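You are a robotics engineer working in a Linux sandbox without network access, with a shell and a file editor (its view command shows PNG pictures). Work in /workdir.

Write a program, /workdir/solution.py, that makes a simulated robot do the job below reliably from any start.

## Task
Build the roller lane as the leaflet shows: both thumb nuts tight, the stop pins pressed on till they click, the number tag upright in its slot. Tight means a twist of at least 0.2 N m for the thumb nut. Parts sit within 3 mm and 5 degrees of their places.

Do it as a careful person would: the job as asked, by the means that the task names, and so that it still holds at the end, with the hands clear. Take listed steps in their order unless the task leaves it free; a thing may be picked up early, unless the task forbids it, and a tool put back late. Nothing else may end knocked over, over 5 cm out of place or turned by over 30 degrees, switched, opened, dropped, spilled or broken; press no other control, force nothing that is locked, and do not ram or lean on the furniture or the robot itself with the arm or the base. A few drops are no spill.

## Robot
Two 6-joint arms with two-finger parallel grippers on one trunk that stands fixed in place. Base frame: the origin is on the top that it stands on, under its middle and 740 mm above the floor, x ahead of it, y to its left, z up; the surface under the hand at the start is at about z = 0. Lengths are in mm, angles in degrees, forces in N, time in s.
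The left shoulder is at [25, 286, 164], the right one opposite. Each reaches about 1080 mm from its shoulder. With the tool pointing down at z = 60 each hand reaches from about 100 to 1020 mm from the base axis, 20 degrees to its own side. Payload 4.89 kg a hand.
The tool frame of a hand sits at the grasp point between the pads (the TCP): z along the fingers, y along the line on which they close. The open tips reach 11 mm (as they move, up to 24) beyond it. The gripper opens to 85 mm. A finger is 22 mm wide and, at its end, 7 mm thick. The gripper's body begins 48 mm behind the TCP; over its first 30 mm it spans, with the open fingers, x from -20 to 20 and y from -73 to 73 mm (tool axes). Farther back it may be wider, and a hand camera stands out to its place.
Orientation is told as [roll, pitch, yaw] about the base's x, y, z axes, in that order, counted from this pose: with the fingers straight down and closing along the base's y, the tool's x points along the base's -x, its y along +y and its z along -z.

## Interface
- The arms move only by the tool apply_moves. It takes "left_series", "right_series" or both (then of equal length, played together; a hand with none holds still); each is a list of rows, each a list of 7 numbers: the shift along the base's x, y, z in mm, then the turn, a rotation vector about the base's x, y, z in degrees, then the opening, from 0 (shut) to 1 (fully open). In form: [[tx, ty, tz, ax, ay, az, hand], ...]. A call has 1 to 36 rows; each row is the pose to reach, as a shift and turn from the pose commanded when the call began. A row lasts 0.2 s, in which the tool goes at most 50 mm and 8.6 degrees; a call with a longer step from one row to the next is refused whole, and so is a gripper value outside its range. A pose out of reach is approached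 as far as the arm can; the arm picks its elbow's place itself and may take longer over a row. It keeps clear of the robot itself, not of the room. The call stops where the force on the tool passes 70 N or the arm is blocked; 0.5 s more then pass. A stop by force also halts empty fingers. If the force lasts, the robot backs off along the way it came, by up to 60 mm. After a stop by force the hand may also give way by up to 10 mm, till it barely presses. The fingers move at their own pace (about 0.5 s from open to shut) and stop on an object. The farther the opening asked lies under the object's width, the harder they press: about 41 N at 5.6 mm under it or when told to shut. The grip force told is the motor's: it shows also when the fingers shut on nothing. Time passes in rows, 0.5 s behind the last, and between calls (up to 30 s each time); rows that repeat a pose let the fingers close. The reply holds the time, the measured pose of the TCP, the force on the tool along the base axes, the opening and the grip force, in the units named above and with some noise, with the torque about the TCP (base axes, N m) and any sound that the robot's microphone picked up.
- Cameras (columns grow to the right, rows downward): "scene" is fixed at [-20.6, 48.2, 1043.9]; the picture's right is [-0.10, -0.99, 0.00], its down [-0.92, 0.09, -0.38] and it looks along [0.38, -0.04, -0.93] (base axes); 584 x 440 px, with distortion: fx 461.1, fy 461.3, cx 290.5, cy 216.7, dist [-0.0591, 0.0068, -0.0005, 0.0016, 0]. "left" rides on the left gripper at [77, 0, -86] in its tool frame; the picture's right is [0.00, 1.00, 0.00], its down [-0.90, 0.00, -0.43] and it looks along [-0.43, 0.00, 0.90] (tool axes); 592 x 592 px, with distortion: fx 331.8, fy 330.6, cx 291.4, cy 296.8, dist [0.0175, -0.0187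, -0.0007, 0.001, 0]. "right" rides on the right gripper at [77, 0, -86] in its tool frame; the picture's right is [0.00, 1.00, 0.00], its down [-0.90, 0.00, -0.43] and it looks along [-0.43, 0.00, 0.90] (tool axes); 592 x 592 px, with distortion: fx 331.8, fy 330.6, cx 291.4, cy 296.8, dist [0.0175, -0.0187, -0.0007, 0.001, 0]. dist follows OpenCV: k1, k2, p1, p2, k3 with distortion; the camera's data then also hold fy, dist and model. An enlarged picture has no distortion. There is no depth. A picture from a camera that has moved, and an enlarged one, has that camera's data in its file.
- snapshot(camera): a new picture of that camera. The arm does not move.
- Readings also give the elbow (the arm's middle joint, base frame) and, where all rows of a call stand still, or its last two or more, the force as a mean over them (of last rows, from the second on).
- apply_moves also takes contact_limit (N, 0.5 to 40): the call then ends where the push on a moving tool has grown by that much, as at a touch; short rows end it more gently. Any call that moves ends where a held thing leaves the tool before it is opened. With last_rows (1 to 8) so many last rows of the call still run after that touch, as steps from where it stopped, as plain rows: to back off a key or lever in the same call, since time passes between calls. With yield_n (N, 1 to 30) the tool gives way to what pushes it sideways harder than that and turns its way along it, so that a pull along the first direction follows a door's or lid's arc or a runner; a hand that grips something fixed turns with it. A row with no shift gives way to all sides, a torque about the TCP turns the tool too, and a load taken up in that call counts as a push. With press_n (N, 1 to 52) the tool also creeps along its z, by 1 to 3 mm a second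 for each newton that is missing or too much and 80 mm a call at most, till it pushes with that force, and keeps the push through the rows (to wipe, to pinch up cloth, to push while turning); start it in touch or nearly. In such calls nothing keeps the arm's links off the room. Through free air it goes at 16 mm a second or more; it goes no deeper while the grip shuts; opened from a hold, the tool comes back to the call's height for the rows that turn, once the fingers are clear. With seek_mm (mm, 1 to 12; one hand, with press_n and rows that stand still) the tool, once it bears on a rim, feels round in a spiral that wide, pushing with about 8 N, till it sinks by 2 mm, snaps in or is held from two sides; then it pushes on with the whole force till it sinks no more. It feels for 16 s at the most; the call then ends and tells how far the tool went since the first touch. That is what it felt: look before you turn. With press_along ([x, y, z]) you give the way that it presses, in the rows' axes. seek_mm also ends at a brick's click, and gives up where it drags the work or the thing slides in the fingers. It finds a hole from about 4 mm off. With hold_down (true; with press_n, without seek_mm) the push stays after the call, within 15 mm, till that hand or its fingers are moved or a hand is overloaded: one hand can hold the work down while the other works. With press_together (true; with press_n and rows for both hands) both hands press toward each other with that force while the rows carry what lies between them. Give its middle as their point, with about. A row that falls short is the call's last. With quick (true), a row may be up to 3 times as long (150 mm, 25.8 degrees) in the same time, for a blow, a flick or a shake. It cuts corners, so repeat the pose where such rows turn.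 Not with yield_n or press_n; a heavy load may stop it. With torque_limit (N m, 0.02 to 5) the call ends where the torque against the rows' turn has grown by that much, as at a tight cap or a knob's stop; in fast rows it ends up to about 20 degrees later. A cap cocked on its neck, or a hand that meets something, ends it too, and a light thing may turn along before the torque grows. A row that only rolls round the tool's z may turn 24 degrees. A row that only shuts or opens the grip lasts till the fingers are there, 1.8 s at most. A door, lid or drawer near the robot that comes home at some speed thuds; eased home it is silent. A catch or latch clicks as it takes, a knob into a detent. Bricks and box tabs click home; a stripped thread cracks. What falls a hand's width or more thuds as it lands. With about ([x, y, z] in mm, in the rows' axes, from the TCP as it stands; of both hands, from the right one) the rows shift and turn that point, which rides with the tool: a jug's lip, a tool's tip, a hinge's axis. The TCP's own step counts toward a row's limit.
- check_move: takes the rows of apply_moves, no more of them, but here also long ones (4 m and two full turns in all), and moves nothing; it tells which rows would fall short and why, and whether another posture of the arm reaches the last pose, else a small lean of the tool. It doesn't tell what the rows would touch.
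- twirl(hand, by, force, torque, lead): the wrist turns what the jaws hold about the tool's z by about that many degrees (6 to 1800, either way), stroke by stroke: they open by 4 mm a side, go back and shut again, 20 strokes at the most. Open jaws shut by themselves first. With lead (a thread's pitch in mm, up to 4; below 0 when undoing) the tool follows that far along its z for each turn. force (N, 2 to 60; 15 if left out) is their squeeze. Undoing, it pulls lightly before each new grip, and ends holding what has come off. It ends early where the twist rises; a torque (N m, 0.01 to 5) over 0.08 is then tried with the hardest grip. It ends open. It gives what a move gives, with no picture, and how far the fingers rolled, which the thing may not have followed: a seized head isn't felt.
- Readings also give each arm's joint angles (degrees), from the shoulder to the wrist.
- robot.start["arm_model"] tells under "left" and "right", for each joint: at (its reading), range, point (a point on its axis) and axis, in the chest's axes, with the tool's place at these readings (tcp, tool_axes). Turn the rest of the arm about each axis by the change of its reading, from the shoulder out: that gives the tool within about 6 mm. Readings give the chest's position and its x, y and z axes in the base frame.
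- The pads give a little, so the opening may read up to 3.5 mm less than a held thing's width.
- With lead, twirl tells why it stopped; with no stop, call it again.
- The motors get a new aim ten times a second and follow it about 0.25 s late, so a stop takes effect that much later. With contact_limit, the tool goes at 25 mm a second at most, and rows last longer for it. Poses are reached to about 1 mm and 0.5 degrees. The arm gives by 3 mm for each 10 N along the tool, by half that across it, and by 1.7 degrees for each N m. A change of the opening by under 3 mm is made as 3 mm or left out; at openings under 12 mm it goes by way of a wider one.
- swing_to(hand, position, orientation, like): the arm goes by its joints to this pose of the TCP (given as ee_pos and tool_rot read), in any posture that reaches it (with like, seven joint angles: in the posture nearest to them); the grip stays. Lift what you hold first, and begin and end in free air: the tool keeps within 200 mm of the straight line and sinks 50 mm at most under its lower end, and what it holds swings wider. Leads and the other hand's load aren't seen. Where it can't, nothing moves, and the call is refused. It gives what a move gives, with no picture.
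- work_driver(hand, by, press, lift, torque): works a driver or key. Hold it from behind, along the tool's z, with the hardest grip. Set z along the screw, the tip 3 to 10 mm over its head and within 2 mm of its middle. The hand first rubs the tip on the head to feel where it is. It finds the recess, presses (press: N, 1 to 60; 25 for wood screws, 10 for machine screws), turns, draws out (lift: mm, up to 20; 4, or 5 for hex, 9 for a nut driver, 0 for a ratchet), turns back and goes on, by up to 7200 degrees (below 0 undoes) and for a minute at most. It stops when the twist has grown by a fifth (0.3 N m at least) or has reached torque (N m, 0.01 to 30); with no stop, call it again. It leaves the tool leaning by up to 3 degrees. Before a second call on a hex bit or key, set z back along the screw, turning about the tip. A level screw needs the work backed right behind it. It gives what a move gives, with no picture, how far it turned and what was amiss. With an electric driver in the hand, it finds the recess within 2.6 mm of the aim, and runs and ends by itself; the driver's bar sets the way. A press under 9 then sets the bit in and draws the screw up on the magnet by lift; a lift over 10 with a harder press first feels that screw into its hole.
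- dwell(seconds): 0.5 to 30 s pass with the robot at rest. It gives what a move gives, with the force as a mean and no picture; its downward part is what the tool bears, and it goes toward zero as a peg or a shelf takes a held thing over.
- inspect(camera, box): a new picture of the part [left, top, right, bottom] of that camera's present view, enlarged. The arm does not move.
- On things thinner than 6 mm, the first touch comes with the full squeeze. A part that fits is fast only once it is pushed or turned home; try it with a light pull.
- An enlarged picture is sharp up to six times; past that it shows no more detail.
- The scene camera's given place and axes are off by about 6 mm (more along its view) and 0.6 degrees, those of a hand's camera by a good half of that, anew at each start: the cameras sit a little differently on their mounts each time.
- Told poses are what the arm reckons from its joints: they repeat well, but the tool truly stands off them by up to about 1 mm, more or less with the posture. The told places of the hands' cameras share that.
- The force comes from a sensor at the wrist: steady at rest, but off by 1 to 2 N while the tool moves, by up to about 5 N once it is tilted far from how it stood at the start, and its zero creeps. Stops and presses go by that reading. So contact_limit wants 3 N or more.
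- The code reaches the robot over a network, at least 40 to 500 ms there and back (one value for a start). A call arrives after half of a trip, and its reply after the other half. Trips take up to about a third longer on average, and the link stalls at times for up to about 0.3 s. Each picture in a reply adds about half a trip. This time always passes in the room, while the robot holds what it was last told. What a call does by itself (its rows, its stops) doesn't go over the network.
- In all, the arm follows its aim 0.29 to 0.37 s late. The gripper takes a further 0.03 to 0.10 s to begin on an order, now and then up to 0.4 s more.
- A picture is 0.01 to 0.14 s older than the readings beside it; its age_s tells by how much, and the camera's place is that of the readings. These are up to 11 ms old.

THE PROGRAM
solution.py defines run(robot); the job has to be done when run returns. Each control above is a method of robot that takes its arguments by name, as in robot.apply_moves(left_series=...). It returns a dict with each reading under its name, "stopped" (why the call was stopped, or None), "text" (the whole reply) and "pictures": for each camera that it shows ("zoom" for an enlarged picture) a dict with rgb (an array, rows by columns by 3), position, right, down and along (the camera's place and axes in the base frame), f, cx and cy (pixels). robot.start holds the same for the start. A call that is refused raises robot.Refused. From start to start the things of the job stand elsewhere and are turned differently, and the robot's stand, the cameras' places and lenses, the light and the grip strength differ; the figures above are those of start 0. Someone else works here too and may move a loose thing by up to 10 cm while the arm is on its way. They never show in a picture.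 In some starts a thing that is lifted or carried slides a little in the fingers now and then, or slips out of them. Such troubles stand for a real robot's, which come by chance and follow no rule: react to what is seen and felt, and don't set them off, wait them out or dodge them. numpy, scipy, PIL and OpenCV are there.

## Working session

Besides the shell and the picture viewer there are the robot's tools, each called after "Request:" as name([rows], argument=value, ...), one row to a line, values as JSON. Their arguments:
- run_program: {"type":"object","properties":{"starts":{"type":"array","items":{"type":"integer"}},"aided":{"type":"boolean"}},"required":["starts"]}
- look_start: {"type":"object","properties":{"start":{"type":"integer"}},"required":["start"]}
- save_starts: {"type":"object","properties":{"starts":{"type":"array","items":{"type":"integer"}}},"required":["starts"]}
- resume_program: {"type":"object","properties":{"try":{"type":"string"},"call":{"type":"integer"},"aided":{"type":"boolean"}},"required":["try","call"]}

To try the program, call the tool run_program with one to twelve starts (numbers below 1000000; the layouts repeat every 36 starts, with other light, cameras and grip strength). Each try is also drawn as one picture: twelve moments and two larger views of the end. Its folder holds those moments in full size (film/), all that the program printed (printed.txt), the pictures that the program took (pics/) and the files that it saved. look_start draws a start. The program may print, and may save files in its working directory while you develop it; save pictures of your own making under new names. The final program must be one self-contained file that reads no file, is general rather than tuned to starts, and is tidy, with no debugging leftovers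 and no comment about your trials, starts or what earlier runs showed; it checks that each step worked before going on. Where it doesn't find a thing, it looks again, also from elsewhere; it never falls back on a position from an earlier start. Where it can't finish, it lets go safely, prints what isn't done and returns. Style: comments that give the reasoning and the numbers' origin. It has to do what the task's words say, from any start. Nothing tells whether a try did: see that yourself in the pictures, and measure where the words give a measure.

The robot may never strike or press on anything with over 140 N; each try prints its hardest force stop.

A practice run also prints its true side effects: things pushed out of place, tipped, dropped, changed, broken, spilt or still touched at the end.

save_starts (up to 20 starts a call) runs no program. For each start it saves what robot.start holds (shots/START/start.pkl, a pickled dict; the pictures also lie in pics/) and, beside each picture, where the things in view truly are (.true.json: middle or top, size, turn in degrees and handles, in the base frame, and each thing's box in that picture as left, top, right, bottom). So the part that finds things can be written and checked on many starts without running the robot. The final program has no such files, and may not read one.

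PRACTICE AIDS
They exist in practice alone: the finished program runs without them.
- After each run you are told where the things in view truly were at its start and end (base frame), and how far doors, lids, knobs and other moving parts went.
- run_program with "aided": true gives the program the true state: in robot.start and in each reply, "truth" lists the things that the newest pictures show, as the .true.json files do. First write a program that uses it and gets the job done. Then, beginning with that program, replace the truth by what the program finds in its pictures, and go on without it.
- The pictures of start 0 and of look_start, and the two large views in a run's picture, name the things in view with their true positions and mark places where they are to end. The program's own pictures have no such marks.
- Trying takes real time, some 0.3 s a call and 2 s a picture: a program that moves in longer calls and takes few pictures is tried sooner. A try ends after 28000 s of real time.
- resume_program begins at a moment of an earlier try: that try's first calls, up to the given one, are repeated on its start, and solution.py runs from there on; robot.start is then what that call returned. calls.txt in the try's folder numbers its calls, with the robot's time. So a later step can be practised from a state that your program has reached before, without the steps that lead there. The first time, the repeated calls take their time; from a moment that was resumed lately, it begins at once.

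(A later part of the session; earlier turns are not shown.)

```bash
cd /workdir && sed -n 1,520p solution.py
```

```text
"""Builds the roller lane as its leaflet shows.

The steps, in order: the tag reader into its pocket, the brake roller and five lane rollers into
the notches, both guide rails onto their pegs, both thumb nuts screwed tight, the stop bar onto its
posts, both stop pins pressed on till they click, and the number tag into its slot.

The hands' cameras first survey the table, for the parts and for what is in the way, and are then
calibrated on the frame. One arm works at a time. For each part the program
  1. chooses an arm and a grip that reach both the part and its place,
  2. measures the part again just before it takes it, since someone may have moved it,
  3. measures the part in the fingers, where it may have slid, and the frame in one picture,
  4. lowers it by touch, and tightens it or presses it on where that is asked for,
  5. lets go and looks whether it sits in its place.
A part that isn't where it should be is searched for, stood up if it has fallen or drawn aside if it
lies against something, and fitted anew.
"""

import copy
import itertools
from dataclasses import dataclass

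import cv2
import numpy as np
from scipy.spatial.transform import Rotation

# ----------------------------------------------------------------------------------------------
# Poses. A pose is a 4 x 4 matrix; lengths are in mm and angles in degrees throughout.
# ----------------------------------------------------------------------------------------------

EX, EY, EZ = np.eye(3)


class Trouble(Exception):
    """Something didn't work out; the message tells what was seen or felt."""


class Hopeless(Trouble):
    """Trying again is of no use."""


def rot(vector):
    return Rotation.from_rotvec(np.radians(vector)).as_matrix()


def rotvec(matrix):
    return np.degrees(Rotation.from_matrix(matrix[:3, :3]).as_rotvec())


def pose(place=(0, 0, 0), axes=None):
    T = np.eye(4)
    T[:3, 3] = place
    if axes is not None:
        T[:3, :3] = axes
    return T


def shift(x=0.0, y=0.0, z=0.0):
    return pose((x, y, z))


def turn(x=0.0, y=0.0, z=0.0):
    return pose(axes=rot((x, y, z)))


def flat(x, y, z, yaw):
    return pose((x, y, z), rot((0, 0, yaw)))


def nudge(six):
    """A small motion given as three shifts and a rotation vector."""
    return pose(six[:3], rot(six[3:6]))


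def inv(T):
    return pose(-T[:3, :3].T @ T[:3, 3], T[:3, :3].T)


def apply(T, points):
    return np.asarray(points, float) @ T[:3, :3].T + T[:3, 3]


def norm(v):
    return np.linalg.norm(v, axis=-1)


def unit(v):
    return v / np.maximum(norm(v), 1e-9)[..., None]


def yaw_of(T):
    return np.degrees(np.arctan2(T[1, 0], T[0, 0]))


def wrap(angle, period=360.0):
    return (angle + period / 2) % period - period / 2


def angle_between(a, b):
    return np.degrees(np.arccos(np.clip(np.dot(unit(a), unit(b)), -1, 1)))


def gap(A, B):
    """How far two poses are apart: (mm, degrees)."""
    return norm(A[:3, 3] - B[:3, 3]), norm(rotvec(inv(A) @ B))


# ----------------------------------------------------------------------------------------------
# Shapes: the edges that a camera can see, and the solids that hide them or are in the way.
# ----------------------------------------------------------------------------------------------

class Shape:
    def __init__(self, spacing):
        self.spacing = spacing
        self.points = np.zeros((0, 3))
        self.tangents = np.zeros((0, 3))
        self.boxes = []  # (low corner, high corner)
        self.drums = []  # (axis number, middle, half length, radius)
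        self.tubes = []  # drums whose two outlines are used as edges
        self.low, self.high = np.full(3, np.inf), np.full(3, -np.inf)  # a box around all solids

    def _add(self, points, tangents):
        self.points = np.vstack([self.points, points])
        self.tangents = np.vstack([self.tangents, np.broadcast_to(tangents, points.shape)])

    def _enclose(self, low, high):
        self.low, self.high = np.minimum(self.low, low), np.maximum(self.high, high)

    def _fractions(self, length, widest=np.inf):
        count = max(2, round(length / min(self.spacing, widest)))
        return (np.arange(count)[:, None] + 0.5) / count

    def line(self, a, b, widest=np.inf):
        a, b = np.array(a, float), np.array(b, float)
        self._add(a + (b - a) * self._fractions(norm(b - a), widest), unit(b - a))

    def outline(self, corners):
        for a, b in zip(corners, corners[1:] + corners[:1]):
            self.line(a, b)

    def rectangle(self, x0, x1, y0, y1, z):
        self.outline([(x0, y0, z), (x1, y0, z), (x1, y1, z), (x0, y1, z)])

    def ring(self, middle, radius, axis=2, count=16):
        a = np.linspace(0, 2 * np.pi, count, endpoint=False)[:, None]
        u, v = np.eye(3)[(axis + 1) % 3], np.eye(3)[(axis + 2) % 3]
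        self._add(np.array(middle) + radius * (np.cos(a) * u + np.sin(a) * v),
                  np.cos(a) * v - np.sin(a) * u)

    def box(self, x0, x1, y0, y1, z0, z1, edges=False):
        self.boxes.append((np.minimum((x0, y0, z0), (x1, y1, z1)).astype(float),
                           np.maximum((x0, y0, z0), (x1, y1, z1)).astype(float)))
        self._enclose(*self.boxes[-1])
        if edges:
            self.rectangle(x0, x1, y0, y1, z0)
            self.rectangle(x0, x1, y0, y1, z1)
            for x, y in itertools.product((x0, x1), (y0, y1)):
                self.line((x, y, z0), (x, y, z1))

    def drum(self, middle, length, radius, axis=2, outlines=True):
        self.drums.append((axis, np.array(middle, float), length / 2, radius))
        half = np.where(np.arange(3) == axis, length / 2, radius)
        self._enclose(middle - half, middle + half)
        if outlines:
            self.tubes.append(self.drums[-1])

    @property
    def middle(self):
        return (self.low + self.high) / 2

    @property
    def core(self):
        """Points well inside the shape, in its upper half."""
        steps = itertools.product((-0.3, 0, 0.3), np.linspace(-0.3, 0.3, 7), (0, 0.15, 0.3))
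        return self.middle + np.array(list(steps)) * (self.high - self.low)

    def lowest(self, up):
        """The height of the lowest point, with this direction upward."""
        return min([np.minimum(low * up, high * up).sum() for low, high in self.boxes]
                   + [middle @ up - half * abs(up[axis]) - radius * np.sqrt(max(1 - up[axis] ** 2, 0))
                      for axis, middle, half, radius in self.drums])

    def extent(self, direction):
        return -self.lowest(direction) - self.lowest(-direction)

    def edges(self, eye):
        """Points and tangents of all edges, with the outlines of round bodies as seen from eye."""
        points, tangents = [self.points], [self.tangents]
        for axis, middle, half, radius in self.tubes:
            along = np.eye(3)[axis]
            out = (eye - middle) * (1 - along)
            if norm(out) > 2 * radius:
                c = radius / norm(out)
                steps = (self._fractions(2 * half, radius / 2) * 2 - 1) * half * along
                for side in (-1, 1):
                    rim = c * unit(out) + side * np.sqrt(1 - c * c) * np.cross(along, unit(out))
                    points.append(middle + radius * rim + steps)
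                    tangents.append(np.broadcast_to(along, steps.shape))
        return np.vstack(points), np.vstack(tangents)

    def hides(self, points, eye, grow):
        """Which points a solid, grown by so much, hides from eye (all in this shape's axes)."""
        ray = eye - points
        ray = np.where(np.abs(ray) < 1e-9, 1e-9, ray)
        hidden = np.zeros(len(points), bool)
        for low, high in self.boxes:
            a, b = (low - grow - points) / ray, (high + grow - points) / ray
            enter, leave = np.minimum(a, b).max(1), np.maximum(a, b).min(1)
            hidden |= np.maximum(enter, 0) < np.minimum(leave, 1)
        for axis, middle, half, radius in self.drums:
            p = points - middle
            a, b = (-half - grow - p[:, axis]) / ray[:, axis], (half + grow - p[:, axis]) / ray[:, axis]
            enter, leave = np.maximum(np.minimum(a, b), 0), np.minimum(np.maximum(a, b), 1)
            across = 1 - np.eye(3)[axis]
            p, r = p * across, ray * across
            nearest = np.clip(-(p * r).sum(1) / (r * r).sum(1), enter, leave)
            hidden |= (enter < leave) & (norm(p + nearest[:, None] * r) < radius + grow)
        return hidden

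    def distance(self, points):
        """Distance of each point from the nearest solid; below zero inside one."""
        best = np.full(len(points), np.inf)
        for low, high in self.boxes:
            d = np.maximum(low - points, points - high)
            best = np.minimum(best, norm(np.maximum(d, 0)) + np.minimum(d.max(1), 0))
        for axis, middle, half, radius in self.drums:
            p = points - middle
            d = np.c_[np.abs(p[:, axis]) - half, norm(p * (1 - np.eye(3)[axis])) - radius]
            best = np.minimum(best, norm(np.maximum(d, 0)) + np.minimum(d.max(1), 0))
        return best


# ----------------------------------------------------------------------------------------------
# The kit, as measured in close pictures. A part's own axes: z up as it sits in the lane, the
# fingers close along x, and y is its long side. The frame's: origin on the table midway between
# the studs, x from the deck toward the open end.
# ----------------------------------------------------------------------------------------------

NOTCHES = (-115, -69, -23, 23, 69, 115)
TRAY_SLOTS = (-105, -63, -21, 21, 63, 105)
SIDES = (-1, 1)
# The strokes of the "P4" on either face of the tag, in mm to the right of its middle and up from its foot.
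NUMBER = [[(-11, 18), (-11, 32), (-4, 32), (-2, 28), (-4, 24), (-11, 24)], [(9, 18), (9, 32), (2, 22), (12, 22)]]


def trough_shape(first, last, notches, inner, floor, top):
    """A floor between two notched walls, as both the frame and the roller tray have."""
    s = Shape(7)
    ends = [first] + [x + e for x in notches for e in (-5.4, 5.4)] + [last]
    for g in SIDES:
        for a, b in zip(ends[::2], ends[1::2]):
            s.rectangle(a, b, g * inner, g * 71, top)
        s.box(first, last, g * inner, g * 71, 0, top)
        s.line((first, g * 71, 0), (last, g * 71, 0))
        s.line((last, g * 71, 0), (last, g * 71, top))
    s.rectangle(first, last, -inner, inner, floor)
    s.box(first, last, -inner, inner, 0, floor)
    return s


def frame_shape():
    s = trough_shape(-140, 150, NOTCHES, 57, 7, 40)
    for g in SIDES:
        s.line((-205, g * 71, 0), (-140, g * 71, 0))
        for x, y, top, radius, tip in ((-92, 64, 49, 2.5, 1.3), (92, 64, 49, 2.5, 1.3),
                                       (0, 64, 66, 3, 2), (-158, 26, 56, 3, 1.8)):
            s.ring((x, g * y, top), tip, count=8)
            s.drum((x, g * y, (top + 30) / 2), top - 30, radius)
        s.line((g * 21, -29, 13), (g * 21, 29, 13))
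        s.line((-194 + g * 4.5, -20, 30), (-194 + g * 4.5, 20, 30))
        s.line((-198, g * 20.75, 30), (-190, g * 20.75, 30), widest=1)  # the tag's slot has little play lengthwise
        s.box(g * 18, g * 21, -29, 29, 7, 13)
        s.line((-205, g * 71, 0), (-205, g * 71, 30))
    s.rectangle(-205, -140, -71, 71, 30)
    s.line((-205, -71, 0), (-205, 71, 0))
    s.box(-205, -140, -71, 71, 0, 30)
    return s


def reader_shape():
    s = Shape(3)
    s.box(-16.7, 16.7, -24.7, 24.7, 0.3, 13.7, edges=True)  # 34 x 50 x 14 with rounded edges
    return s


def roller_shape():
    s = Shape(4)
    s.drum((0, 0, 0), 106, 11, axis=1)
    s.drum((0, 0, 0), 110, 9, axis=1, outlines=False)
    for g in SIDES:
        s.drum((0, g * 62, 0), 14, 3, axis=1)
        s.ring((0, g * 53, 0), 11, axis=1, count=24)
        s.ring((0, g * 55, 0), 9, axis=1, count=24)
        s.ring((0, g * 69, 0), 2.8, axis=1, count=8)
    return s


def holed_bar_shape(width, length, height, holes):
    s = Shape(length / 30)
    s.box(-width / 2, width / 2, -length / 2, length / 2, 0, height, edges=True)
    for y, radius in holes:
        s.ring((0, y, height), radius)
    return s


def tag_shape():
    s = Shape(3)
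    s.box(-2, 2, -20, 20, 0.3, 35.7, edges=True)
    return s


def nut_shape():
    s = Shape(3)
    s.drum((0, 0, 2.5), 5, 6.8)
    s.drum((0, 0, 10.7), 11, 12.6)
    s.ring((0, 0, 5.2), 12.6, count=36)
    s.ring((0, 0, 16.3), 12.6, count=36)
    s.ring((0, 0, 17), 5.3)  # the brass bush
    s.ring((0, 0, 17), 3.3)
    s.ring((0, 0, 0), 6.8)
    s.ring((0, 0, 0), 3.3)
    return s


def pin_shape():
    s = Shape(2)
    s.drum((0, 0, 9.5), 19, 8)
    s.drum((0, 0, 20.5), 3, 4.5, outlines=False)
    s.ring((0, 0, 0), 8, count=24)
    s.ring((0, 0, 19), 8, count=24)
    s.ring((0, 0, 22), 4.5)
    return s


def tag_holder_shape():
    s = Shape(4)
    for g in SIDES:
        s.box(g * 4.5, g * 20, -30, 30, 0, 20, edges=True)
    return s


FRAME, TRAY, TAG_HOLDER = frame_shape(), trough_shape(-125, 125, TRAY_SLOTS, 58, 6, 28), tag_holder_shape()


class Kind:
    """A kind of thing.

    colour, size: its look from above, at the height `level` over the table.
    tips, floor: in own axes, where the fingertips belong, and how low their corners may come.
    slack: how much wider than the thing the fingers open.
    others: second-best grips, each as (turned by, shifted along it by, raised by).
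    entry: how far above its place it first meets the lane.
    falls: the other ways in which it can come to rest, as rotation vectors.
    holds: for a tray or holder, the height of the origin of what sits in it."""

    def __init__(self, name, shape, colour, size, level, tips=0, floor=0, slack=14, others=(), entry=0, falls=(),
                 holds=0):
        self.name, self.shape, self.colour, self.size, self.level = name, shape, colour, size, level
        self.tips, self.floor, self.slack, self.others, self.entry = tips, floor, slack, others, entry
        self.holds = holds
        self.round = size[0] == size[1]
        self.turns = np.arange(0, 360, 15 if self.round else 180)  # after these it is the same thing
        # Its poses on the table, the upright one first.
        self.rests = [pose((0, 0, -shape.lowest(rot(v)[2])), rot(v)) for v in [(0, 0, 0), *falls]]

    def rest_of(self, T):
        """The way of resting that is nearest to this pose."""
        return max(self.rests, key=lambda rest: rest[2, :3] @ T[2, :3])


class Thing:
    def __init__(self, kind, at):
        self.kind, self.shape, self.at = kind, kind.shape, at
        self.placed = False
        self.loose = kind in (NUT, PIN)  # it has yet to be tightened or pressed on
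        self.lost = False  # it isn't at `at` any more
        self.examined = False  # `at` is fresh from pictures from several sides
        self.not_at = []  # poses at which the fingers felt nothing
        self.carrier = None  # the tray, holder or frame that it sits in

    @property
    def middle(self):
        return apply(self.at, self.shape.middle)

    def covers(self, points, grow=0.0):
        """Whether points lie over the thing's footprint, grown by so much."""
        local = apply(inv(self.at), points * (1, 1, 0) + self.middle * EZ)
        return ((local > self.shape.low - grow) & (local < self.shape.high + grow)).all(-1)


ON_SIDE, ON_FLANK, ON_TOP = (90, 0, 0), (0, 90, 0), (180, 0, 0)
ON_BOSS = (42, 0, 0)  # a nut leaning on the rims of its boss and its body

LANE = Kind("frame", FRAME, "solid", (355, 142), 20)
ROLLER_TRAY = Kind("roller tray", TRAY, "solid", (250, 142), 20, holds=23.5)
HOLDER = Kind("tag holder", TAG_HOLDER, "black", (40, 60), 12, holds=6)
# The reader is taken above the pocket's rim, and a roller with the fingers in the 20 mm gaps beside it.
READER = Kind("tag reader", reader_shape(), "orange", (34, 50), 10, tips=7, floor=7, others=[(90, 0, 0)], entry=6)
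BRAKE = Kind("brake roller", roller_shape(), "black", (22, 110), 11, tips=-5.5, floor=-10, slack=7, entry=16)
ROLLER = Kind("lane roller", BRAKE.shape, "white", (22, 110), 11, tips=-5.5, floor=-10, slack=7, entry=16)
RAIL = Kind("guide rail", holed_bar_shape(14, 260, 14, ((-92, 3.3), (0, 3.7), (92, 3.3))), "blue", (14, 260), 9,
            tips=3.5, floor=3, slack=10, others=[(0, 0, 4), (0, 46, 0), (0, -46, 0), (0, 46, 4), (0, -46, 4)],
            entry=26, falls=[ON_FLANK])
NUT = Kind("thumb nut", nut_shape(), "black", (26, 26), 10, tips=5, floor=3, entry=12, falls=[ON_BOSS, ON_SIDE, ON_TOP])
BAR = Kind("stop bar", holed_bar_shape(22, 100, 12, ((-26, 3.7), (26, 3.7))), "red", (22, 100), 8,
           tips=3, floor=2.5, slack=9, others=[(0, 36, 0), (0, -36, 0)], entry=26, falls=[ON_FLANK])
PIN = Kind("stop pin", pin_shape(), "yellow", (16, 16), 12, tips=6, floor=3, entry=14, falls=[ON_SIDE, ON_TOP])
TAG = Kind("number tag", tag_shape(), "solid", (4, 40), 20, tips=22, floor=17, entry=14, falls=[ON_FLANK])

# The leaflet's steps in order: what goes where, in the frame's axes. The brake roller takes the
# second notch from the stop end.
STEPS = ([(READER, shift(0, 0, 7)), (BRAKE, shift(NOTCHES[1], 0, 35))]
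         + [(ROLLER, shift(x, 0, 35)) for x in NOTCHES if x != NOTCHES[1]]
         + [(RAIL, flat(0, g * 64, 40, 90)) for g in SIDES]
         + [(NUT, shift(0, g * 64, 54)) for g in SIDES]
         + [(BAR, shift(-158, 0, 30))]
         + [(PIN, shift(-158, g * 26, 42)) for g in SIDES]
         + [(TAG, shift(-194, 0, 16))])


def seats_in(carrier, kind):
    """The places in a frame, tray or holder that take this kind of thing."""
    if carrier is LANE:
        return [place for part, place in STEPS if part.shape is kind.shape]
    if carrier is ROLLER_TRAY and kind.shape is ROLLER.shape:
        return [shift(x, 0, carrier.holds) for x in TRAY_SLOTS]
    return [shift(0, 0, carrier.holds)] if (carrier, kind) == (HOLDER, TAG) else []


# ----------------------------------------------------------------------------------------------
# Pictures, and fitting a shape's edges to them.
# ----------------------------------------------------------------------------------------------

EDGE = 0.12  # slope of a just usable edge, about three times that of the cameras' grain
TABLE_X = (-30, 710)  # where a thing can lie between the table's near edge and the wall


class View:
    """One picture. `told` is the camera's pose as the robot tells it, `at` the corrected one."""

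    def __init__(self, picture, mount_error=np.eye(4), table=0.0, robot_parts=(), mat=None, things=()):
        self.rgb = np.ascontiguousarray(picture["rgb"])
        axes = np.array([picture["right"], picture["down"], picture["along"]], float).T
        self.told = pose(picture["position"] - table * EZ, Rotation.from_matrix(axes).as_matrix())
        self.at = self.told @ mount_error
        self.focal = np.array([picture["f"], picture.get("fy", picture["f"])], float)
        self.middle = np.array([picture["cx"], picture["cy"]], float)
        self.dist = np.array(picture.get("dist", np.zeros(5)), float)
        self.size = np.array(self.rgb.shape[1::-1])
        self.blockers = self.robot_parts = list(robot_parts)  # (shape, pose) of what may stand in front
        self.things = things  # the kit
        self.mat = mat  # the mat's colour in this camera
        self._slopes, self._colours, self._clear = {}, None, None

    @property
    def eye(self):
        return self.at[:3, 3]

    def among_things(self, but):
        """The same picture, less what the kit's other things hide."""
        view = copy.copy(self)
        view.blockers = self.robot_parts + [(t.shape, t.at) for t in self.things if t is not but and not t.lost]
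        return view

    def lens(self, q):
        """Pixels of points given in the camera's axes."""
        depth = np.maximum(q[..., 2], 1e-3)
        x, y = np.clip(q[..., 0] / depth, -1.6, 1.6), np.clip(q[..., 1] / depth, -1.6, 1.6)
        k1, k2, p1, p2, k3 = self.dist
        r = x * x + y * y
        g = 1 + r * (k1 + r * (k2 + r * k3))
        return np.stack([x * g + 2 * p1 * x * y + p2 * (r + 2 * x * x),
                         y * g + p1 * (r + 2 * y * y) + 2 * p2 * x * y], -1) * self.focal + self.middle

    def project(self, points):
        return self.lens(apply(inv(self.at), points))

    def rays(self, pixels):
        K = np.array([[self.focal[0], 0, self.middle[0]], [0, self.focal[1], self.middle[1]], [0, 0, 1]])
        xy = cv2.undistortPoints(np.asarray(pixels, float).reshape(-1, 1, 2), K, self.dist).reshape(-1, 2)
        return np.c_[xy, np.ones(len(xy))] @ self.at[:3, :3].T

    def on_level(self, pixels, z):
        rays = self.rays(pixels)
        return self.eye + rays * ((z - self.eye[2]) / np.minimum(rays[:, 2], -1e-3))[:, None]

    def shows(self, points, border=4):
        """Which points lie in the picture with no known thing in front of them."""
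        q = apply(inv(self.at), points)
        pixels = self.lens(q)
        seen = (q[:, 2] > 30) & (pixels > border).all(1) & (pixels < self.size - 1 - border).all(1)
        seen[seen] = ~self.behind(self.blockers, points[seen])
        return seen

    def behind(self, solids, points):
        hidden = np.zeros(len(points), bool)
        for shape, T in solids:
            back = inv(T)
            hidden[~hidden] = shape.hides(apply(back, points[~hidden]), apply(back, self.eye), 0.5)
        return hidden

    def slopes(self, blur):
        """Colour slopes along the columns and rows. The root evens out dark and bright edges."""
        if blur not in self._slopes:
            self._slopes.clear()  # they are large, and quick to make again
            soft = cv2.GaussianBlur(np.sqrt(self.rgb.astype(np.float32)), (0, 0), blur)
            scale = blur / 8  # a step then gives the same slope at any blur
            self._slopes[blur] = (cv2.Sobel(soft, -1, 1, 0, scale=scale), cv2.Sobel(soft, -1, 0, 1, scale=scale))
        return self._slopes[blur]

    def edge_strength(self, pixels, normals, blur):
        """How strong an edge across the normals is at these pixels (rows by columns by 2)."""
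        at = pixels.astype(np.float32)
        gx, gy = (cv2.remap(g, at[..., 0], at[..., 1], cv2.INTER_LINEAR) for g in self.slopes(blur))
        nx, ny = normals[..., :1], normals[..., 1:]
        return np.maximum(norm(gx * nx + gy * ny) - norm(gx * ny - gy * nx), 0)

    def own_edges(self, shape, T):
        """The shape's edge points that face the camera (own axes), their pixels and the edges' normals there."""
        eye = apply(inv(T), self.eye)
        points, tangents = shape.edges(eye)
```

```bash
cd /workdir && sed -n 520,1050p solution.py
```

```text
        points, tangents = shape.edges(eye)
        keep = ~shape.hides(points, eye, -0.2) & (norm(np.cross(tangents, unit(eye - points))) > 0.25)  # not end on
        points, tangents = points[keep], tangents[keep]
        pixels = self.project(apply(T, points))
        along = unit(self.project(apply(T, points + 0.1 * tangents)) - pixels)
        return points, pixels, along[:, ::-1] * (1, -1)

    def visible_edges(self, shape, T):
        """Those of them that nothing else hides."""
        edges = self.own_edges(shape, T)
        keep = self.shows(apply(T, edges[0]))
        return [values[keep] for values in edges]

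    def match(self, shape, T, reach):
        """For each visible edge point, the best edge in the picture within reach (mm) across it."""
        points, pixels, normals = self.visible_edges(shape, T)
        if len(points) == 0:
            return points, pixels, normals, np.zeros(0), np.ones(0)
        per_mm = self.focal[0] / apply(inv(self.at) @ T, points)[:, 2]
        span = np.maximum(reach * per_mm, 1.5)
        steps = np.arange(-np.ceil(span.max()) - 1, np.ceil(span.max()) + 2)
        blur = 1.0 if span.mean() < 10 else 1.6
        strength = self.edge_strength(pixels[:, None] + steps[:, None] * normals[:, None], normals[:, None], blur)
        left, mid, right = strength[:, :-2], strength[:, 1:-1], strength[:, 2:]
        off = np.abs(steps[1:-1]) / span[:, None]
        merit = np.where((mid >= left) & (mid > right) & (off <= 1), mid / (mid + EDGE) * (1 - 0.6 * off), 0)
        rows, best = np.arange(len(points)), merit.argmax(1)
        a, b, c = left[rows, best], mid[rows, best], right[rows, best]
        peak = steps[1:-1][best] + np.clip(0.5 * (a - c) / np.minimum(a - 2 * b + c, -1e-6), -0.5, 0.5)
        weight = np.where(merit[rows, best] > 0, b * b / (b * b + EDGE * EDGE), 0)
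        return points, pixels + peak[:, None] * normals, normals, weight, per_mm

    def misses(self, match, T):
        """How far (mm) the matched edges lie from those of the shape at pose T."""
        points, pixels, normals, _, per_mm = match
        return ((self.project(apply(T, points)) - pixels) * normals).sum(1) / per_mm

    def colour(self, name):
        """How well each pixel fits this colour of the kit, from 0 to 1.

        Logarithms less those of the mat cancel the light and the camera's cast. In `green` the mat
        then lies at 0, greys near -0.14, blue at -0.33, red at -0.45 and yellow at 0.3; in `red`
        greys lie at 0.3, orange at 0.7 and red at 1.1."""
        if self._colours is None:
            r, g, b = cv2.split(log_colours(self.rgb) - self.mat)
            green, red = g - 0.3 * r - 0.7 * b, r - g
            mat = ramp(abs(green - 0.01), 0.11, 0.07) * ramp(red, 0.24, 0.16) * ramp(abs(g + 0.2), 0.6, 0.5)
            grey = (1 - mat) * ramp(green, 0.1, 0.05) * ramp(red, 0.6, 0.5)
            colours = {
                "mat": mat, "solid": 1 - mat, "light": g,
                "black": grey * ramp(g, -0.05, -0.25) * ramp(b, 0.1, -0.1),
                "white": grey * ramp(g, -0.05, 0.2) * ramp(green, -0.32, -0.26),
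                "yellow": ramp(green, 0.07, 0.15) * ramp(red, 0.05, 0.15),
                "orange": ramp(red, 0.42, 0.55) * ramp(green, -0.34, -0.26) * ramp(green, 0.14, 0.06),
                "red": ramp(red, 0.5, 0.7) * ramp(green, -0.2, -0.3),
                "blue": ramp(green, -0.2, -0.27) * ramp(red, 0.5, 0.35) * ramp(b, -0.3, -0.1)}
            self._colours = {key: image.astype(np.float16) for key, image in colours.items()}
        return self._colours[name].astype(np.float32)

    def lookup(self, colours, points):
        """These colours' shares at points (rows by columns by 3), and whether the robot lets them be seen."""
        if self._clear is None:
            pixels = np.stack(np.meshgrid(*(np.arange(2.0, n, 4) for n in self.size)), -1)
            clear = ~self.behind(self.robot_parts, self.on_level(pixels.reshape(-1, 2), 0)).reshape(pixels.shape[:2])
            self._clear = cv2.resize(cv2.erode(clear.astype(np.float32), None), tuple(self.size))
        at = self.project(points).astype(np.float32)
        seen = cv2.remap(self._clear, at, None, cv2.INTER_LINEAR)
        return np.array([cv2.remap(self.colour(c), at, None, cv2.INTER_LINEAR) * seen for c in colours] + [seen])


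def ramp(x, zero, one):
    return np.clip((x - zero) / (one - zero), 0, 1)


def log_colours(rgb):
    return np.log(cv2.GaussianBlur(rgb.astype(np.float32), (0, 0), 0.8) + 5)


def mat_colour(views):
    """The mat is the greenest third of what these overviews show above the fingers."""
    pixels = np.vstack([log_colours(v.rgb)[:v.size[1] // 2:4, ::4].reshape(-1, 3) for v in views])
    green = pixels @ (-0.3, 1, -0.7)
    return np.median(pixels[green > np.percentile(green, 70)], 0)


def share(views, colour, shape, T):
    """The share of this colour where the pictures show the core of a shape."""
    points = apply(T, shape.core)
    pixels = [view.project(points[view.shows(points)]).round().astype(int) for view in views]
    found = np.concatenate([view.colour(colour)[p[:, 1], p[:, 0]] for view, p in zip(views, pixels)])
    return found.sum() / max(len(found), 10)


def coloured(views, kind, T):
    """Whether the colour is right, where it tells anything: a holder shows its contents, and a
    standing tag's faces take on the colour of the mat."""
    return kind.holds or kind is TAG or share(views, kind.colour, kind.shape, T) > 0.4


def contrast(views, colour, shape, T):
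    """How much more of this colour the pictures show within a shape's outline than just around it."""
    found = []
    for view in views:
        if view.shows(apply(T, shape.core)).mean() > 0.3:
            outline = cv2.convexHull(view.project(apply(T, shape.points)).round().astype(np.int32))
            inside = cv2.fillConvexPoly(np.zeros(view.rgb.shape[:2], np.uint8), outline, 1)
            around = cv2.dilate(inside, None, iterations=8) - cv2.dilate(inside, None, iterations=2)
            image = view.colour(colour)
            found.append(cv2.mean(image, inside)[0] - cv2.mean(image, around)[0])
    return sum(found) / max(len(found), 2)


def search(views, shape, T, spans, steps, about=None):
    """The pose, on a grid of small motions from T, at which the shape's edges are strongest.

    The motions count in the axes, and turn round the origin, of the pose `about`, else of T."""
    about = T if about is None else about
    grid = np.array(list(itertools.product(*(np.arange(-s, s + 1e-6, d) for s, d in zip(spans, steps)))))
    turns = Rotation.from_rotvec(np.radians(grid[:, 3:])).as_matrix()
    score, count = np.zeros(len(grid)), 1
    for view in views:
        points, _, normals = view.visible_edges(shape, T)
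        every = len(points) // 200 + 1
        points, normals = apply(inv(about) @ T, points[::every]), normals[::every]
        if len(points):
            moved = apply(about, np.einsum("nij,kj->nki", turns, points) + grid[:, None, :3])
            blur = np.clip(round(0.6 * max(steps[:3]) * view.focal[0] / norm(view.eye - T[:3, 3])), 1, 4)
            strength = view.edge_strength(view.project(moved), normals[None], blur)
            score += (strength / (strength + 2 * EDGE)).sum(1)
            count += len(points)
    # Of two poses that fit about as well, the nearer one wins.
    score *= (1 - 0.1 * (np.abs(grid) / np.maximum(spans, 1e-6)).max(1)) / count
    return about @ nudge(grid[score.argmax()]) @ inv(about) @ T, score.max()


def settle(misses, weights, guess, spread, scale):
    """Robust least squares for values that are expected within their spread of zero."""
    spread = np.array(spread, float)
    for _ in range(3):
        miss = misses(guess)
        slopes = np.array([(misses(guess + 0.01 * e) - miss) / 0.01 if s else 0 * miss
                           for e, s in zip(np.eye(len(guess)), spread)]).T * spread
        # Edge errors come in runs, so all points together count as 20 that are good to 0.25 mm.
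        w = weights / (1 + (miss / scale) ** 2) * 20 / 0.25 ** 2 / max(weights.sum(), 20)
        normal = slopes.T @ (w[:, None] * slopes) + np.eye(len(guess))
        guess = guess - spread * np.linalg.solve(normal, slopes.T @ (w * miss) + guess / np.maximum(spread, 1e-9))
    return guess


def fit(views, shape, T, spread, reaches=(1.5, 1, 0.7), about=None):
    """The pose near T that puts the shape's edges on those in the pictures, and the share that fit."""
    about = T if about is None else about
    local, six = inv(about) @ T, np.zeros(6)
    for reach in reaches:
        matches = [view.match(shape, about @ nudge(six) @ local, reach) for view in views]
        weights = np.concatenate([m[3] for m in matches])

        def misses(six):
            return np.concatenate([view.misses(m, about @ nudge(six) @ local) for view, m in zip(views, matches)])

        if len(weights) < 12:
            return T, 0.0
        six = settle(misses, weights, six, spread, reach / 3)
    allowed = np.maximum(0.5, 0.8 / np.concatenate([m[4] for m in matches]))
    return about @ nudge(six) @ local, float(np.mean(weights * (np.abs(misses(six)) < allowed)))


def spot(views, colour, size, level, near, radius, taken):
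    """Patches of this colour and size, seen from above: (score, x, y, yaw), the best first.

    A patch scores by its colour inside, times the mat in a band around it. The places of the
    things that are taken count as unseen."""
    cell = max(2.0, round(np.sqrt(min(size)) / 2))
    half = np.array(size) / 2
    reach = norm(half) + 18
    xs = np.arange(max(near[0] - radius, TABLE_X[0]) - reach, min(near[0] + radius, TABLE_X[1]) + reach, cell)
    ys = np.arange(near[1] - radius - reach, near[1] + radius + reach, cell)
    points = np.stack(np.meshgrid(xs, ys, [level], indexing="ij"), -1)[:, :, 0]
    maps = sum(view.lookup((colour, "mat"), points) for view in views)
    for thing in taken:
        maps[:, thing.covers(points, 4)] = 0
    inner, outer, seen = maps / np.maximum(maps[2], 1)
    steps = np.arange(-round(reach / cell), round(reach / cell) + 1) * cell
    offsets = np.stack(np.meshgrid(steps, steps, indexing="ij"), -1)
    best, best_yaw = np.zeros(seen.shape), np.zeros(seen.shape)
    for yaw in [0] if size[0] == size[1] else np.arange(0, 180, min(10, 900 / max(size))):
        local = offsets @ rot((0, 0, yaw))[:2, :2]
        out = norm(local) - half[0] if size[0] == size[1] else (np.abs(local) - half).max(-1)
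        score = 1.0
        for image, zone, most in ((inner, out < 0, 0.9), (outer, (out > 4) & (out < 14), 0.7)):
            kernel = zone.astype(np.float32) / zone.sum()
            # What no view shows counts neither way, as long as most is seen.
            score = score * cv2.filter2D(image, -1, kernel) / np.maximum(cv2.filter2D(seen, -1, kernel), most)
        best_yaw[score > best] = yaw
        best = np.maximum(best, score)
    best[norm(points[..., :2] - near[:2]) > radius] = 0
    best[(xs < TABLE_X[0]) | (xs > TABLE_X[1])] = 0
    while best.max() > 0.1:
        i, j = np.unravel_index(best.argmax(), best.shape)
        yield best[i, j], xs[i], ys[j], best_yaw[i, j]
        # Patches this near are the same one, as views disagree by up to 20 mm.
        local = (points[..., :2] - (xs[i], ys[j])) @ rot((0, 0, best_yaw[i, j]))[:2, :2]
        best[(np.abs(local) < np.maximum(1.5 * half, 24)).all(-1)] = 0


# ----------------------------------------------------------------------------------------------
# The arms: kinematics, the room that they take up, and moves.
# ----------------------------------------------------------------------------------------------

DOWN = np.diag([-1.0, 1.0, -1.0])  # the tool's axes at roll = pitch = yaw = 0
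WIDEST = 85.0
NO_LOAD = np.zeros((0, 4))

# From robot.start["arm_model"]: upper arm, forearm, the wrist's two offsets, wrist to TCP. The
# joint ranges are the told ones less a few degrees; the fifth joint's is kept off the wrist's
# singular ends, and the elbow's off the stretched arm.
UPPER, FORE, ASIDE, AHEAD, HAND = 425.0, 392.0, 134.0, 100.0, 242.0
JOINT_LOW = np.array([-167, -92, 14, -63, 20, -171])
JOINT_HIGH = np.array([167, 109, 161, 200, 160, 171])
FOLDED = np.array([-10.0, 70, 60, 90])  # joints 2 to 5 with the hand drawn in, 540 mm up
FARTHEST_BACK = -165  # the first joint of a parked arm

# The camera post between the arms, as rods (two ends and a radius): its foot and its pole. The
# bracket on it counts as a thing in the room, since the robot doesn't keep clear of it by itself.
POST = [((0, 0, 0), (0, 0, 30), 42), ((0, 0, 70), (-165, 0, 780), 15), ((-165, 0, 780), (-165, 0, 1100), 15)]
BRACKET = Shape(1)
BRACKET.box(-125, 71, -33, 33, 84, 110)
# Each arm's base overhangs the table, and low parts may lie partly under it.
BASE_RADIUS = 104.0
OVERHANG = Shape(1)
OVERHANG.drum((0, 0, 65), 60, BASE_RADIUS, outlines=False)


def tip_depth(opening):
    """How far the fingertips reach beyond the TCP: they swing on links 57 mm long."""
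    return 24 - (57 - np.sqrt(57 ** 2 - (opening / 2 - 6) ** 2))


def hand_balls(opening):
    """Balls (x, y, z, radius, in tool axes) that cover the fingers, the gripper, its camera and the last joint."""
    w, tip = opening / 2, tip_depth(opening)
    balls = [(0, 0, z, 40) for z in (-125, -165, -205)] + [(0, 0, z, 46) for z in (-240, -272)]
    balls += [(0, 0, -70, 23), (-42, 0, -102, 24), (48, 0, -108, 18), (82, 0, -100, 25)]
    for g in SIDES:
        balls += [(x, g * (w + 3.5), tip - z, 3.5) for x in (-7.5, 0, 7.5) for z in (3.5, 12, 24)]
        balls += [(x, g * (w + 8), tip - z, 6) for x in (-5, 5) for z in (13, 24, 35)]
        balls += [(0, g * (w + 19), tip - 52, 15), (0, g * 28, -72, 23), (0, g * (47 + w / 6), -75, 19)]
    return np.array(balls, float)


def hand_shape(opening):
    """The gripper as boxes in tool axes, for what it hides from its own camera."""
    w, tip = opening / 2, tip_depth(opening)
    s = Shape(1)
    s.box(-30, 30, -42, 42, -150, -50)
    for g in SIDES:
        s.box(-11, 11, g * w, g * (w + 7), tip - 38, tip)
        s.box(-12, 12, g * (w + 6), g * (w + 15), tip - 45, tip - 5)
        s.box(-19, 19, g * min(w, 8), g * (w + 16), -60, tip - 41)
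        s.box(-15, 15, g * (w + 5), g * (w + 34), tip - 62, tip - 37)
        s.box(-15, 15, g * 30, g * 75, -95, tip - 50)
    return s


def rod_shape(a, b, radius):
    """A rod as a shape and its pose, a little thicker than it is."""
    a, b = np.ravel(a).astype(float), np.ravel(b).astype(float)
    s = Shape(1)
    s.drum((0, 0, 0), norm(b - a) + 1.5 * radius, radius + 8, outlines=False)
    return s, pose((a + b) / 2, Rotation.align_vectors([b - a], [EZ])[0].as_matrix())


def rod_distance(points, a, b):
    """Distance of points from the line piece a to b."""
    along = b - a
    t = np.clip(((points - a) * along).sum(-1) / (along * along).sum(-1), 0, 1)
    return norm(points - a - t[..., None] * along)


def straight(A, B, step=40.0, swing=7.5):
    """Poses on the straight way from A to B, within what a row may do (50 mm, 8.6 degrees)."""
    mm, degrees = gap(A, B)
    count = int(max(1, np.ceil(mm / step), np.ceil(degrees / swing)))
    whole = rotvec(B[:3, :3] @ A[:3, :3].T)
    return [pose(A[:3, 3] + (B[:3, 3] - A[:3, 3]) * k / count, rot(whole * k / count) @ A[:3, :3])
            for k in range(1, count + 1)]


def raised(T, height):
    return shift(z=height) @ T


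class Arm:
    def __init__(self, robot, name):
        self.robot, self.name = robot, name
        self.side = -1 if name == "left" else 1
        self.shoulder = np.array(robot.start["arm_model"][name]["point"][0]) + robot.start["chest position"]
        self.base = self.shoulder * (1, 1, 0)
        self.table = 0.0  # the table's height as the arm reckons it; all poses count from there
        self.heard = ""  # the sounds since this was last cleared
        self.read(robot.start)
        self.aim = self.at  # the pose last commanded, from which rows count
        self.asked = min(self.opening, WIDEST)
        self.camera = inv(self.at) @ View(robot.start["pictures"][name]).told
        self.mount_error = np.eye(4)
        self.calibrated = False
        self.thing = self.grip = self.held = None  # what it holds, how, and its pose in tool axes
        self.mat = None  # the mat's colour in its camera
        self.parked = np.r_[-20 if name == "left" else -60, FOLDED, 0]  # until the room is known

    def read(self, reply):
        def value(key):
            return np.array(reply[f"{self.name}_{key}"], float)

        axes = Rotation.from_euler("xyz", value("tool_rot"), degrees=True).as_matrix() @ DOWN
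        self.at = pose(value("ee_pos") - self.table * EZ, axes)
        self.q = np.delete(value("joint angles"), 2)  # the third reading is no joint
        self.force, self.torque = value("wrist_force"), value("ft_torque")
        self.opening = float(value("opening"))
        self.stopped = reply.get("stopped") or ""
        self.heard += str(reply.get("heard") or "")

    @property
    def load(self):
        """Balls in tool axes along the held thing."""
        if not self.thing:
            return NO_LOAD
        low, high = self.thing.shape.low, self.thing.shape.high
        radius = min((high - low)[::2]) / 2
        ys = np.linspace(low[1] + radius, high[1] - radius, int((high[1] - low[1]) / 20) + 1)
        return np.c_[apply(self.held, [(0, y, low[2] + radius) for y in ys]), np.full(len(ys), radius)]

    def calibrate(self, mount_error, table):
        self.mount_error, self.table, self.calibrated = mount_error, table, True
        self.at, self.aim = raised(self.at, -table), raised(self.aim, -table)

    def links(self, q):
        """For rows of joint angles: the tool poses, and the links as rods from the base outward."""
        q1, q2, q3, q4, q5, q6 = np.radians(np.atleast_2d(q)).T[..., None]
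        out = np.cos(self.side * q1) * EX + np.sin(self.side * q1) * EY
        aside = self.side * np.cross(EZ, out)

        def leaning(angle):
            return np.sin(angle) * out + np.cos(angle) * EZ

        shoulder = self.shoulder + 0 * out
        elbow = shoulder + UPPER * leaning(q2)
        wrist = elbow + FORE * leaning(q2 + q3)
        ahead = leaning(q2 + q3 - q4 + np.pi / 2)
        flange = wrist + ASIDE * aside + AHEAD * ahead
        z = leaning(q2 + q3 - q4 + np.pi) * np.sin(q5) + aside * np.cos(q5)
        x = -ahead * np.cos(q6) - self.side * np.cross(z, ahead) * np.sin(q6)
        tools = np.tile(np.eye(4), (len(z), 1, 1))
        tools[:, :3] = np.stack([x, np.cross(z, x), z, flange + HAND * z], -1)
        rods = [(self.base + 0 * out, shoulder + 20 * EZ, 60),
                (shoulder + 38 * aside, shoulder + 158 * aside, 60),
                (shoulder + 138 * aside, elbow + 138 * aside, 50),
                (elbow + 27 * aside, elbow + 147 * aside, 55),
                (elbow + 7 * aside, wrist + 7 * aside, 38),
                (wrist - 13 * aside, wrist + 127 * aside, 40),
                (flange - 110 * ahead, flange + 10 * ahead, 40)]
        return tools, rods

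    def joints(self, tools):
        """Joint angles (elbow up) for tool poses; rows of NaN where the arm can't take them."""
        tools = np.reshape(tools, (-1, 4, 4))
        x, z = tools[:, :3, 0], tools[:, :3, 2]
        d = tools[:, :3, 3] - HAND * z - self.shoulder
        with np.errstate(invalid="ignore"):
            bearing = np.arctan2(d[:, 1], d[:, 0]) - self.side * np.arcsin(ASIDE / norm(d[:, :2]))
            out = np.cos(bearing)[:, None] * EX + np.sin(bearing)[:, None] * EY
            lean = np.arctan2(-(z * out).sum(1), -z[:, 2])
            ahead = np.cos(lean)[:, None] * out - np.sin(lean)[:, None] * EZ
            far, high = ((d - AHEAD * ahead) * out).sum(1), (d - AHEAD * ahead)[:, 2]
            q3 = np.arccos((far ** 2 + high ** 2 - UPPER ** 2 - FORE ** 2) / (2 * UPPER * FORE))
            q2 = np.arctan2(far, high) - np.arctan2(FORE * np.sin(q3), UPPER + FORE * np.cos(q3))
            q5 = np.arccos(self.side * (z * np.cross(EZ, out)).sum(1))
            q6 = np.arctan2(-self.side * (z * np.cross(ahead, x)).sum(1), -(ahead * x).sum(1))
            q = np.degrees(np.c_[self.side * bearing, q2, q3, q2 + q3 - lean, q5, q6])
            q[:, 0] = wrap(q[:, 0])
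            q[~((q > JOINT_LOW) & (q < JOINT_HIGH)).all(1)] = np.nan
        return q

    def send(self, poses, opening=None, **limits):
        """One call through these poses. True if the tool got to the last one unhindered."""
        if opening is not None:
            self.asked = float(np.clip(opening, 0, WIDEST))
        rows = [[*map(float, T[:3, 3] - self.aim[:3, 3]), *map(float, rotvec(T[:3, :3] @ self.aim[:3, :3].T)),
                 self.asked / WIDEST] for T in poses]
        self.read(self.robot.apply_moves(**{self.name + "_series": rows}, **limits))
        mm, degrees = gap(self.at, poses[-1])
        arrived = not self.stopped and mm < 4 and degrees < 2
        # After a stop or a row that fell short, the robot counts on from where the tool is.
        self.aim = poses[-1] if arrived else self.at
        if "left the tool" in self.stopped:
            raise Trouble("it slipped out of the fingers")
        return arrived

    def follow(self, poses, opening=None, **limits):
        # 20 rows turn by less than half a turn, so that a rotation vector still tells the way.
        return all(self.send(poses[k:k + 20], opening, **limits) for k in range(0, len(poses), 20))

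    def go(self, T, opening=None, step=40.0, **limits):
        return self.follow(straight(self.aim, T, step) + [T], opening, **limits)

    def swing(self, postures):
        """Through these joint postures, as rows that are each as long as a row may be."""
        fine = self.links(sweep([self.q] + list(postures), 0.5))[0]
        rows = [self.aim]
        for T, following in zip(fine, fine[1:]):
            mm, degrees = gap(rows[-1], following)
            if mm > 42 or degrees > 7.5:
                rows.append(T)
        return self.follow(rows[1:] + [fine[-1]] * 2)

    def set_opening(self, opening):
        self.send([self.aim], opening)
        self.send([self.aim] * 2)


def sweep(postures, step):
    """Joint angles on the way through these postures, at most step degrees apart."""
    legs = [np.linspace(a, b, int(np.abs(b - a).max() / step) + 2) for a, b in zip(postures, postures[1:])]
    return np.vstack(legs)


def tool_axes(yaw, pitch=0.0):
    return rot((0, 0, yaw)) @ rot((0, pitch, 0)) @ DOWN


# ----------------------------------------------------------------------------------------------
# The room: what the arms keep clear of, and routes between postures.
# ----------------------------------------------------------------------------------------------

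CELL = 5.0
GRID_X, GRID_Y = np.arange(-200, 900, CELL), np.arange(-1000, 900, CELL)
GRID = np.stack(np.meshgrid(GRID_X, GRID_Y, [0.0], indexing="ij"), -1)[:, :, 0]
LEVELS = np.r_[30:130:10, 150, 175, 200, 240, 280]  # a leaflet is 265 high


def cells(points):
    """The indices of the grid's cells under these points."""
    return tuple(np.clip(np.round((points[..., k] - line[0]) / CELL).astype(int), 0, len(line) - 1)
                 for k, line in enumerate((GRID_X, GRID_Y)))


class Room:
    def __init__(self, arms):
        self.arms = arms
        self.things = []  # the kit's things that have been found
        self.wall = 630.0  # until it is seen: no nearer than the leaflet's stand
        self.table = np.zeros(GRID.shape[:2], bool)  # the cells that lie on it
        self.set_heights(np.full(GRID.shape[:2], LEVELS[-1]))

    def set_heights(self, heights):
        """Keep, for each level, how far each cell is from foreign things that reach that level."""
        self.heights = heights
        lower = np.r_[0, LEVELS[:-1]]
        apart = [cv2.distanceTransform((heights <= h).astype(np.uint8), cv2.DIST_L2, 5) for h in lower]
        self.clutter = np.clip(np.stack(apart, -1) - 0.5, 0, 200) * CELL

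    def map_out(self, views):
        """Whatever is neither bare mat nor part of the kit is in the way."""
        def disc(mm):
            return cv2.getStructuringElement(cv2.MORPH_ELLIPSE, (round(mm / CELL),) * 2)

        def opened(mask, kernel):
            return cv2.morphologyEx(mask.astype(np.uint8), cv2.MORPH_OPEN, kernel) > 0

        mat = opened(np.max([view.lookup(("mat",), GRID)[0] for view in views], 0) > 0.6, disc(15))
        self.wall = GRID_X[mat.sum(1) > 10].max()  # the table's far edge
        table = np.zeros(mat.shape, np.uint8)
        cv2.fillConvexPoly(table, cv2.convexHull(cv2.findNonZero(mat.astype(np.uint8))), 1)
        self.table = table > 0
        # Just beyond the table's near and right edges there is air.
        air = (table == 0) & (cv2.dilate(table, disc(405)) > 0) & (GRID[..., :2] < 0).any(-1)
        free = mat | air | (norm(GRID) < 75)
        for arm in self.arms:
            free |= norm(GRID - arm.base) < BASE_RADIUS
        for thing in self.things:  # with the strip that it hides or shades
            free |= thing.covers(GRID, 6 + 0.5 * thing.shape.high[2])
        # Slim things lie low. Broad ones, and what no view shows, may be as high as a leaflet.
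        taken = cv2.medianBlur((~free).astype(np.uint8), 3)
        heights = np.where(opened(taken, disc(55)), LEVELS[-1], 30 * cv2.dilate(taken, disc(15)))
        # Only leaflets reach back that far from a straight front, and they lean back by 25 degrees.
        depth = np.zeros(mat.shape)
        for i in range(1, len(depth)):
            depth[i] = (depth[i - 1] + CELL) * taken[i]
        leaflets = opened(taken, np.ones((round(175 / CELL), 1), np.uint8)) & (GRID[..., 0] > self.wall - 340)
        self.set_heights(np.where(leaflets, np.minimum(heights, depth / np.tan(np.radians(25))), heights))
        for arm in self.arms:
            self.choose_parking(arm)

    def choose_parking(self, arm):
        """Turn the idle arm back only as far as its shoulder, 100 mm over the table, sweeps freely."""
        for bearing in np.arange(arm.parked[0], FARTHEST_BACK - 1, -5):
            q = np.r_[bearing, FOLDED, 0]
            a, b, radius = arm.links(q)[1][1]
            if self.from_clutter(np.linspace(a[0], b[0], 3)[1:]).min() < radius + 20:
                break
            arm.parked = q

    def from_clutter(self, points):
        """Distance of points from foreign things, and from the wall less 25 mm for its unsure place."""
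        over = np.maximum(points[:, 2:] - LEVELS, 0).astype(np.float32)
        return np.minimum(np.sqrt((self.clutter[cells(points)] ** 2 + over ** 2).min(1)), self.wall - 25 - points[:, 0])

    def bare(self, without):
        """For each cell, how far the bare table reaches around it."""
        free = self.table & (self.heights == 0) & (norm(GRID) > 75)
        for arm in self.arms:
            free &= norm(GRID - arm.base) > BASE_RADIUS
        for thing in self.things:
            if thing is not without:
                free &= ~thing.covers(GRID)
        return cv2.distanceTransform(free.astype(np.uint8), cv2.DIST_L2, 5) * CELL

    def from_things(self, points, without=()):
        """Distance of points from the table, the post's bracket, the arms' bases and the kit."""
        best = points[:, 2].copy()
        low = np.flatnonzero(best < 200)
        without = [*without, *(arm.thing for arm in self.arms)]
        fixed = [(BRACKET, np.eye(4))] + [(OVERHANG, pose(arm.base)) for arm in self.arms]
        for shape, T in fixed + [(t.shape, t.at) for t in self.things if t not in without]:
            local = apply(inv(T), points[low])
            near = ((local > shape.low - 65) & (local < shape.high + 65)).all(1)
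            if near.any():
                best[low[near]] = np.minimum(best[low[near]], shape.distance(local[near]))
        return best

    def clearance(self, arm, q, opening, load=NO_LOAD, without=(), other_parked=True):
```

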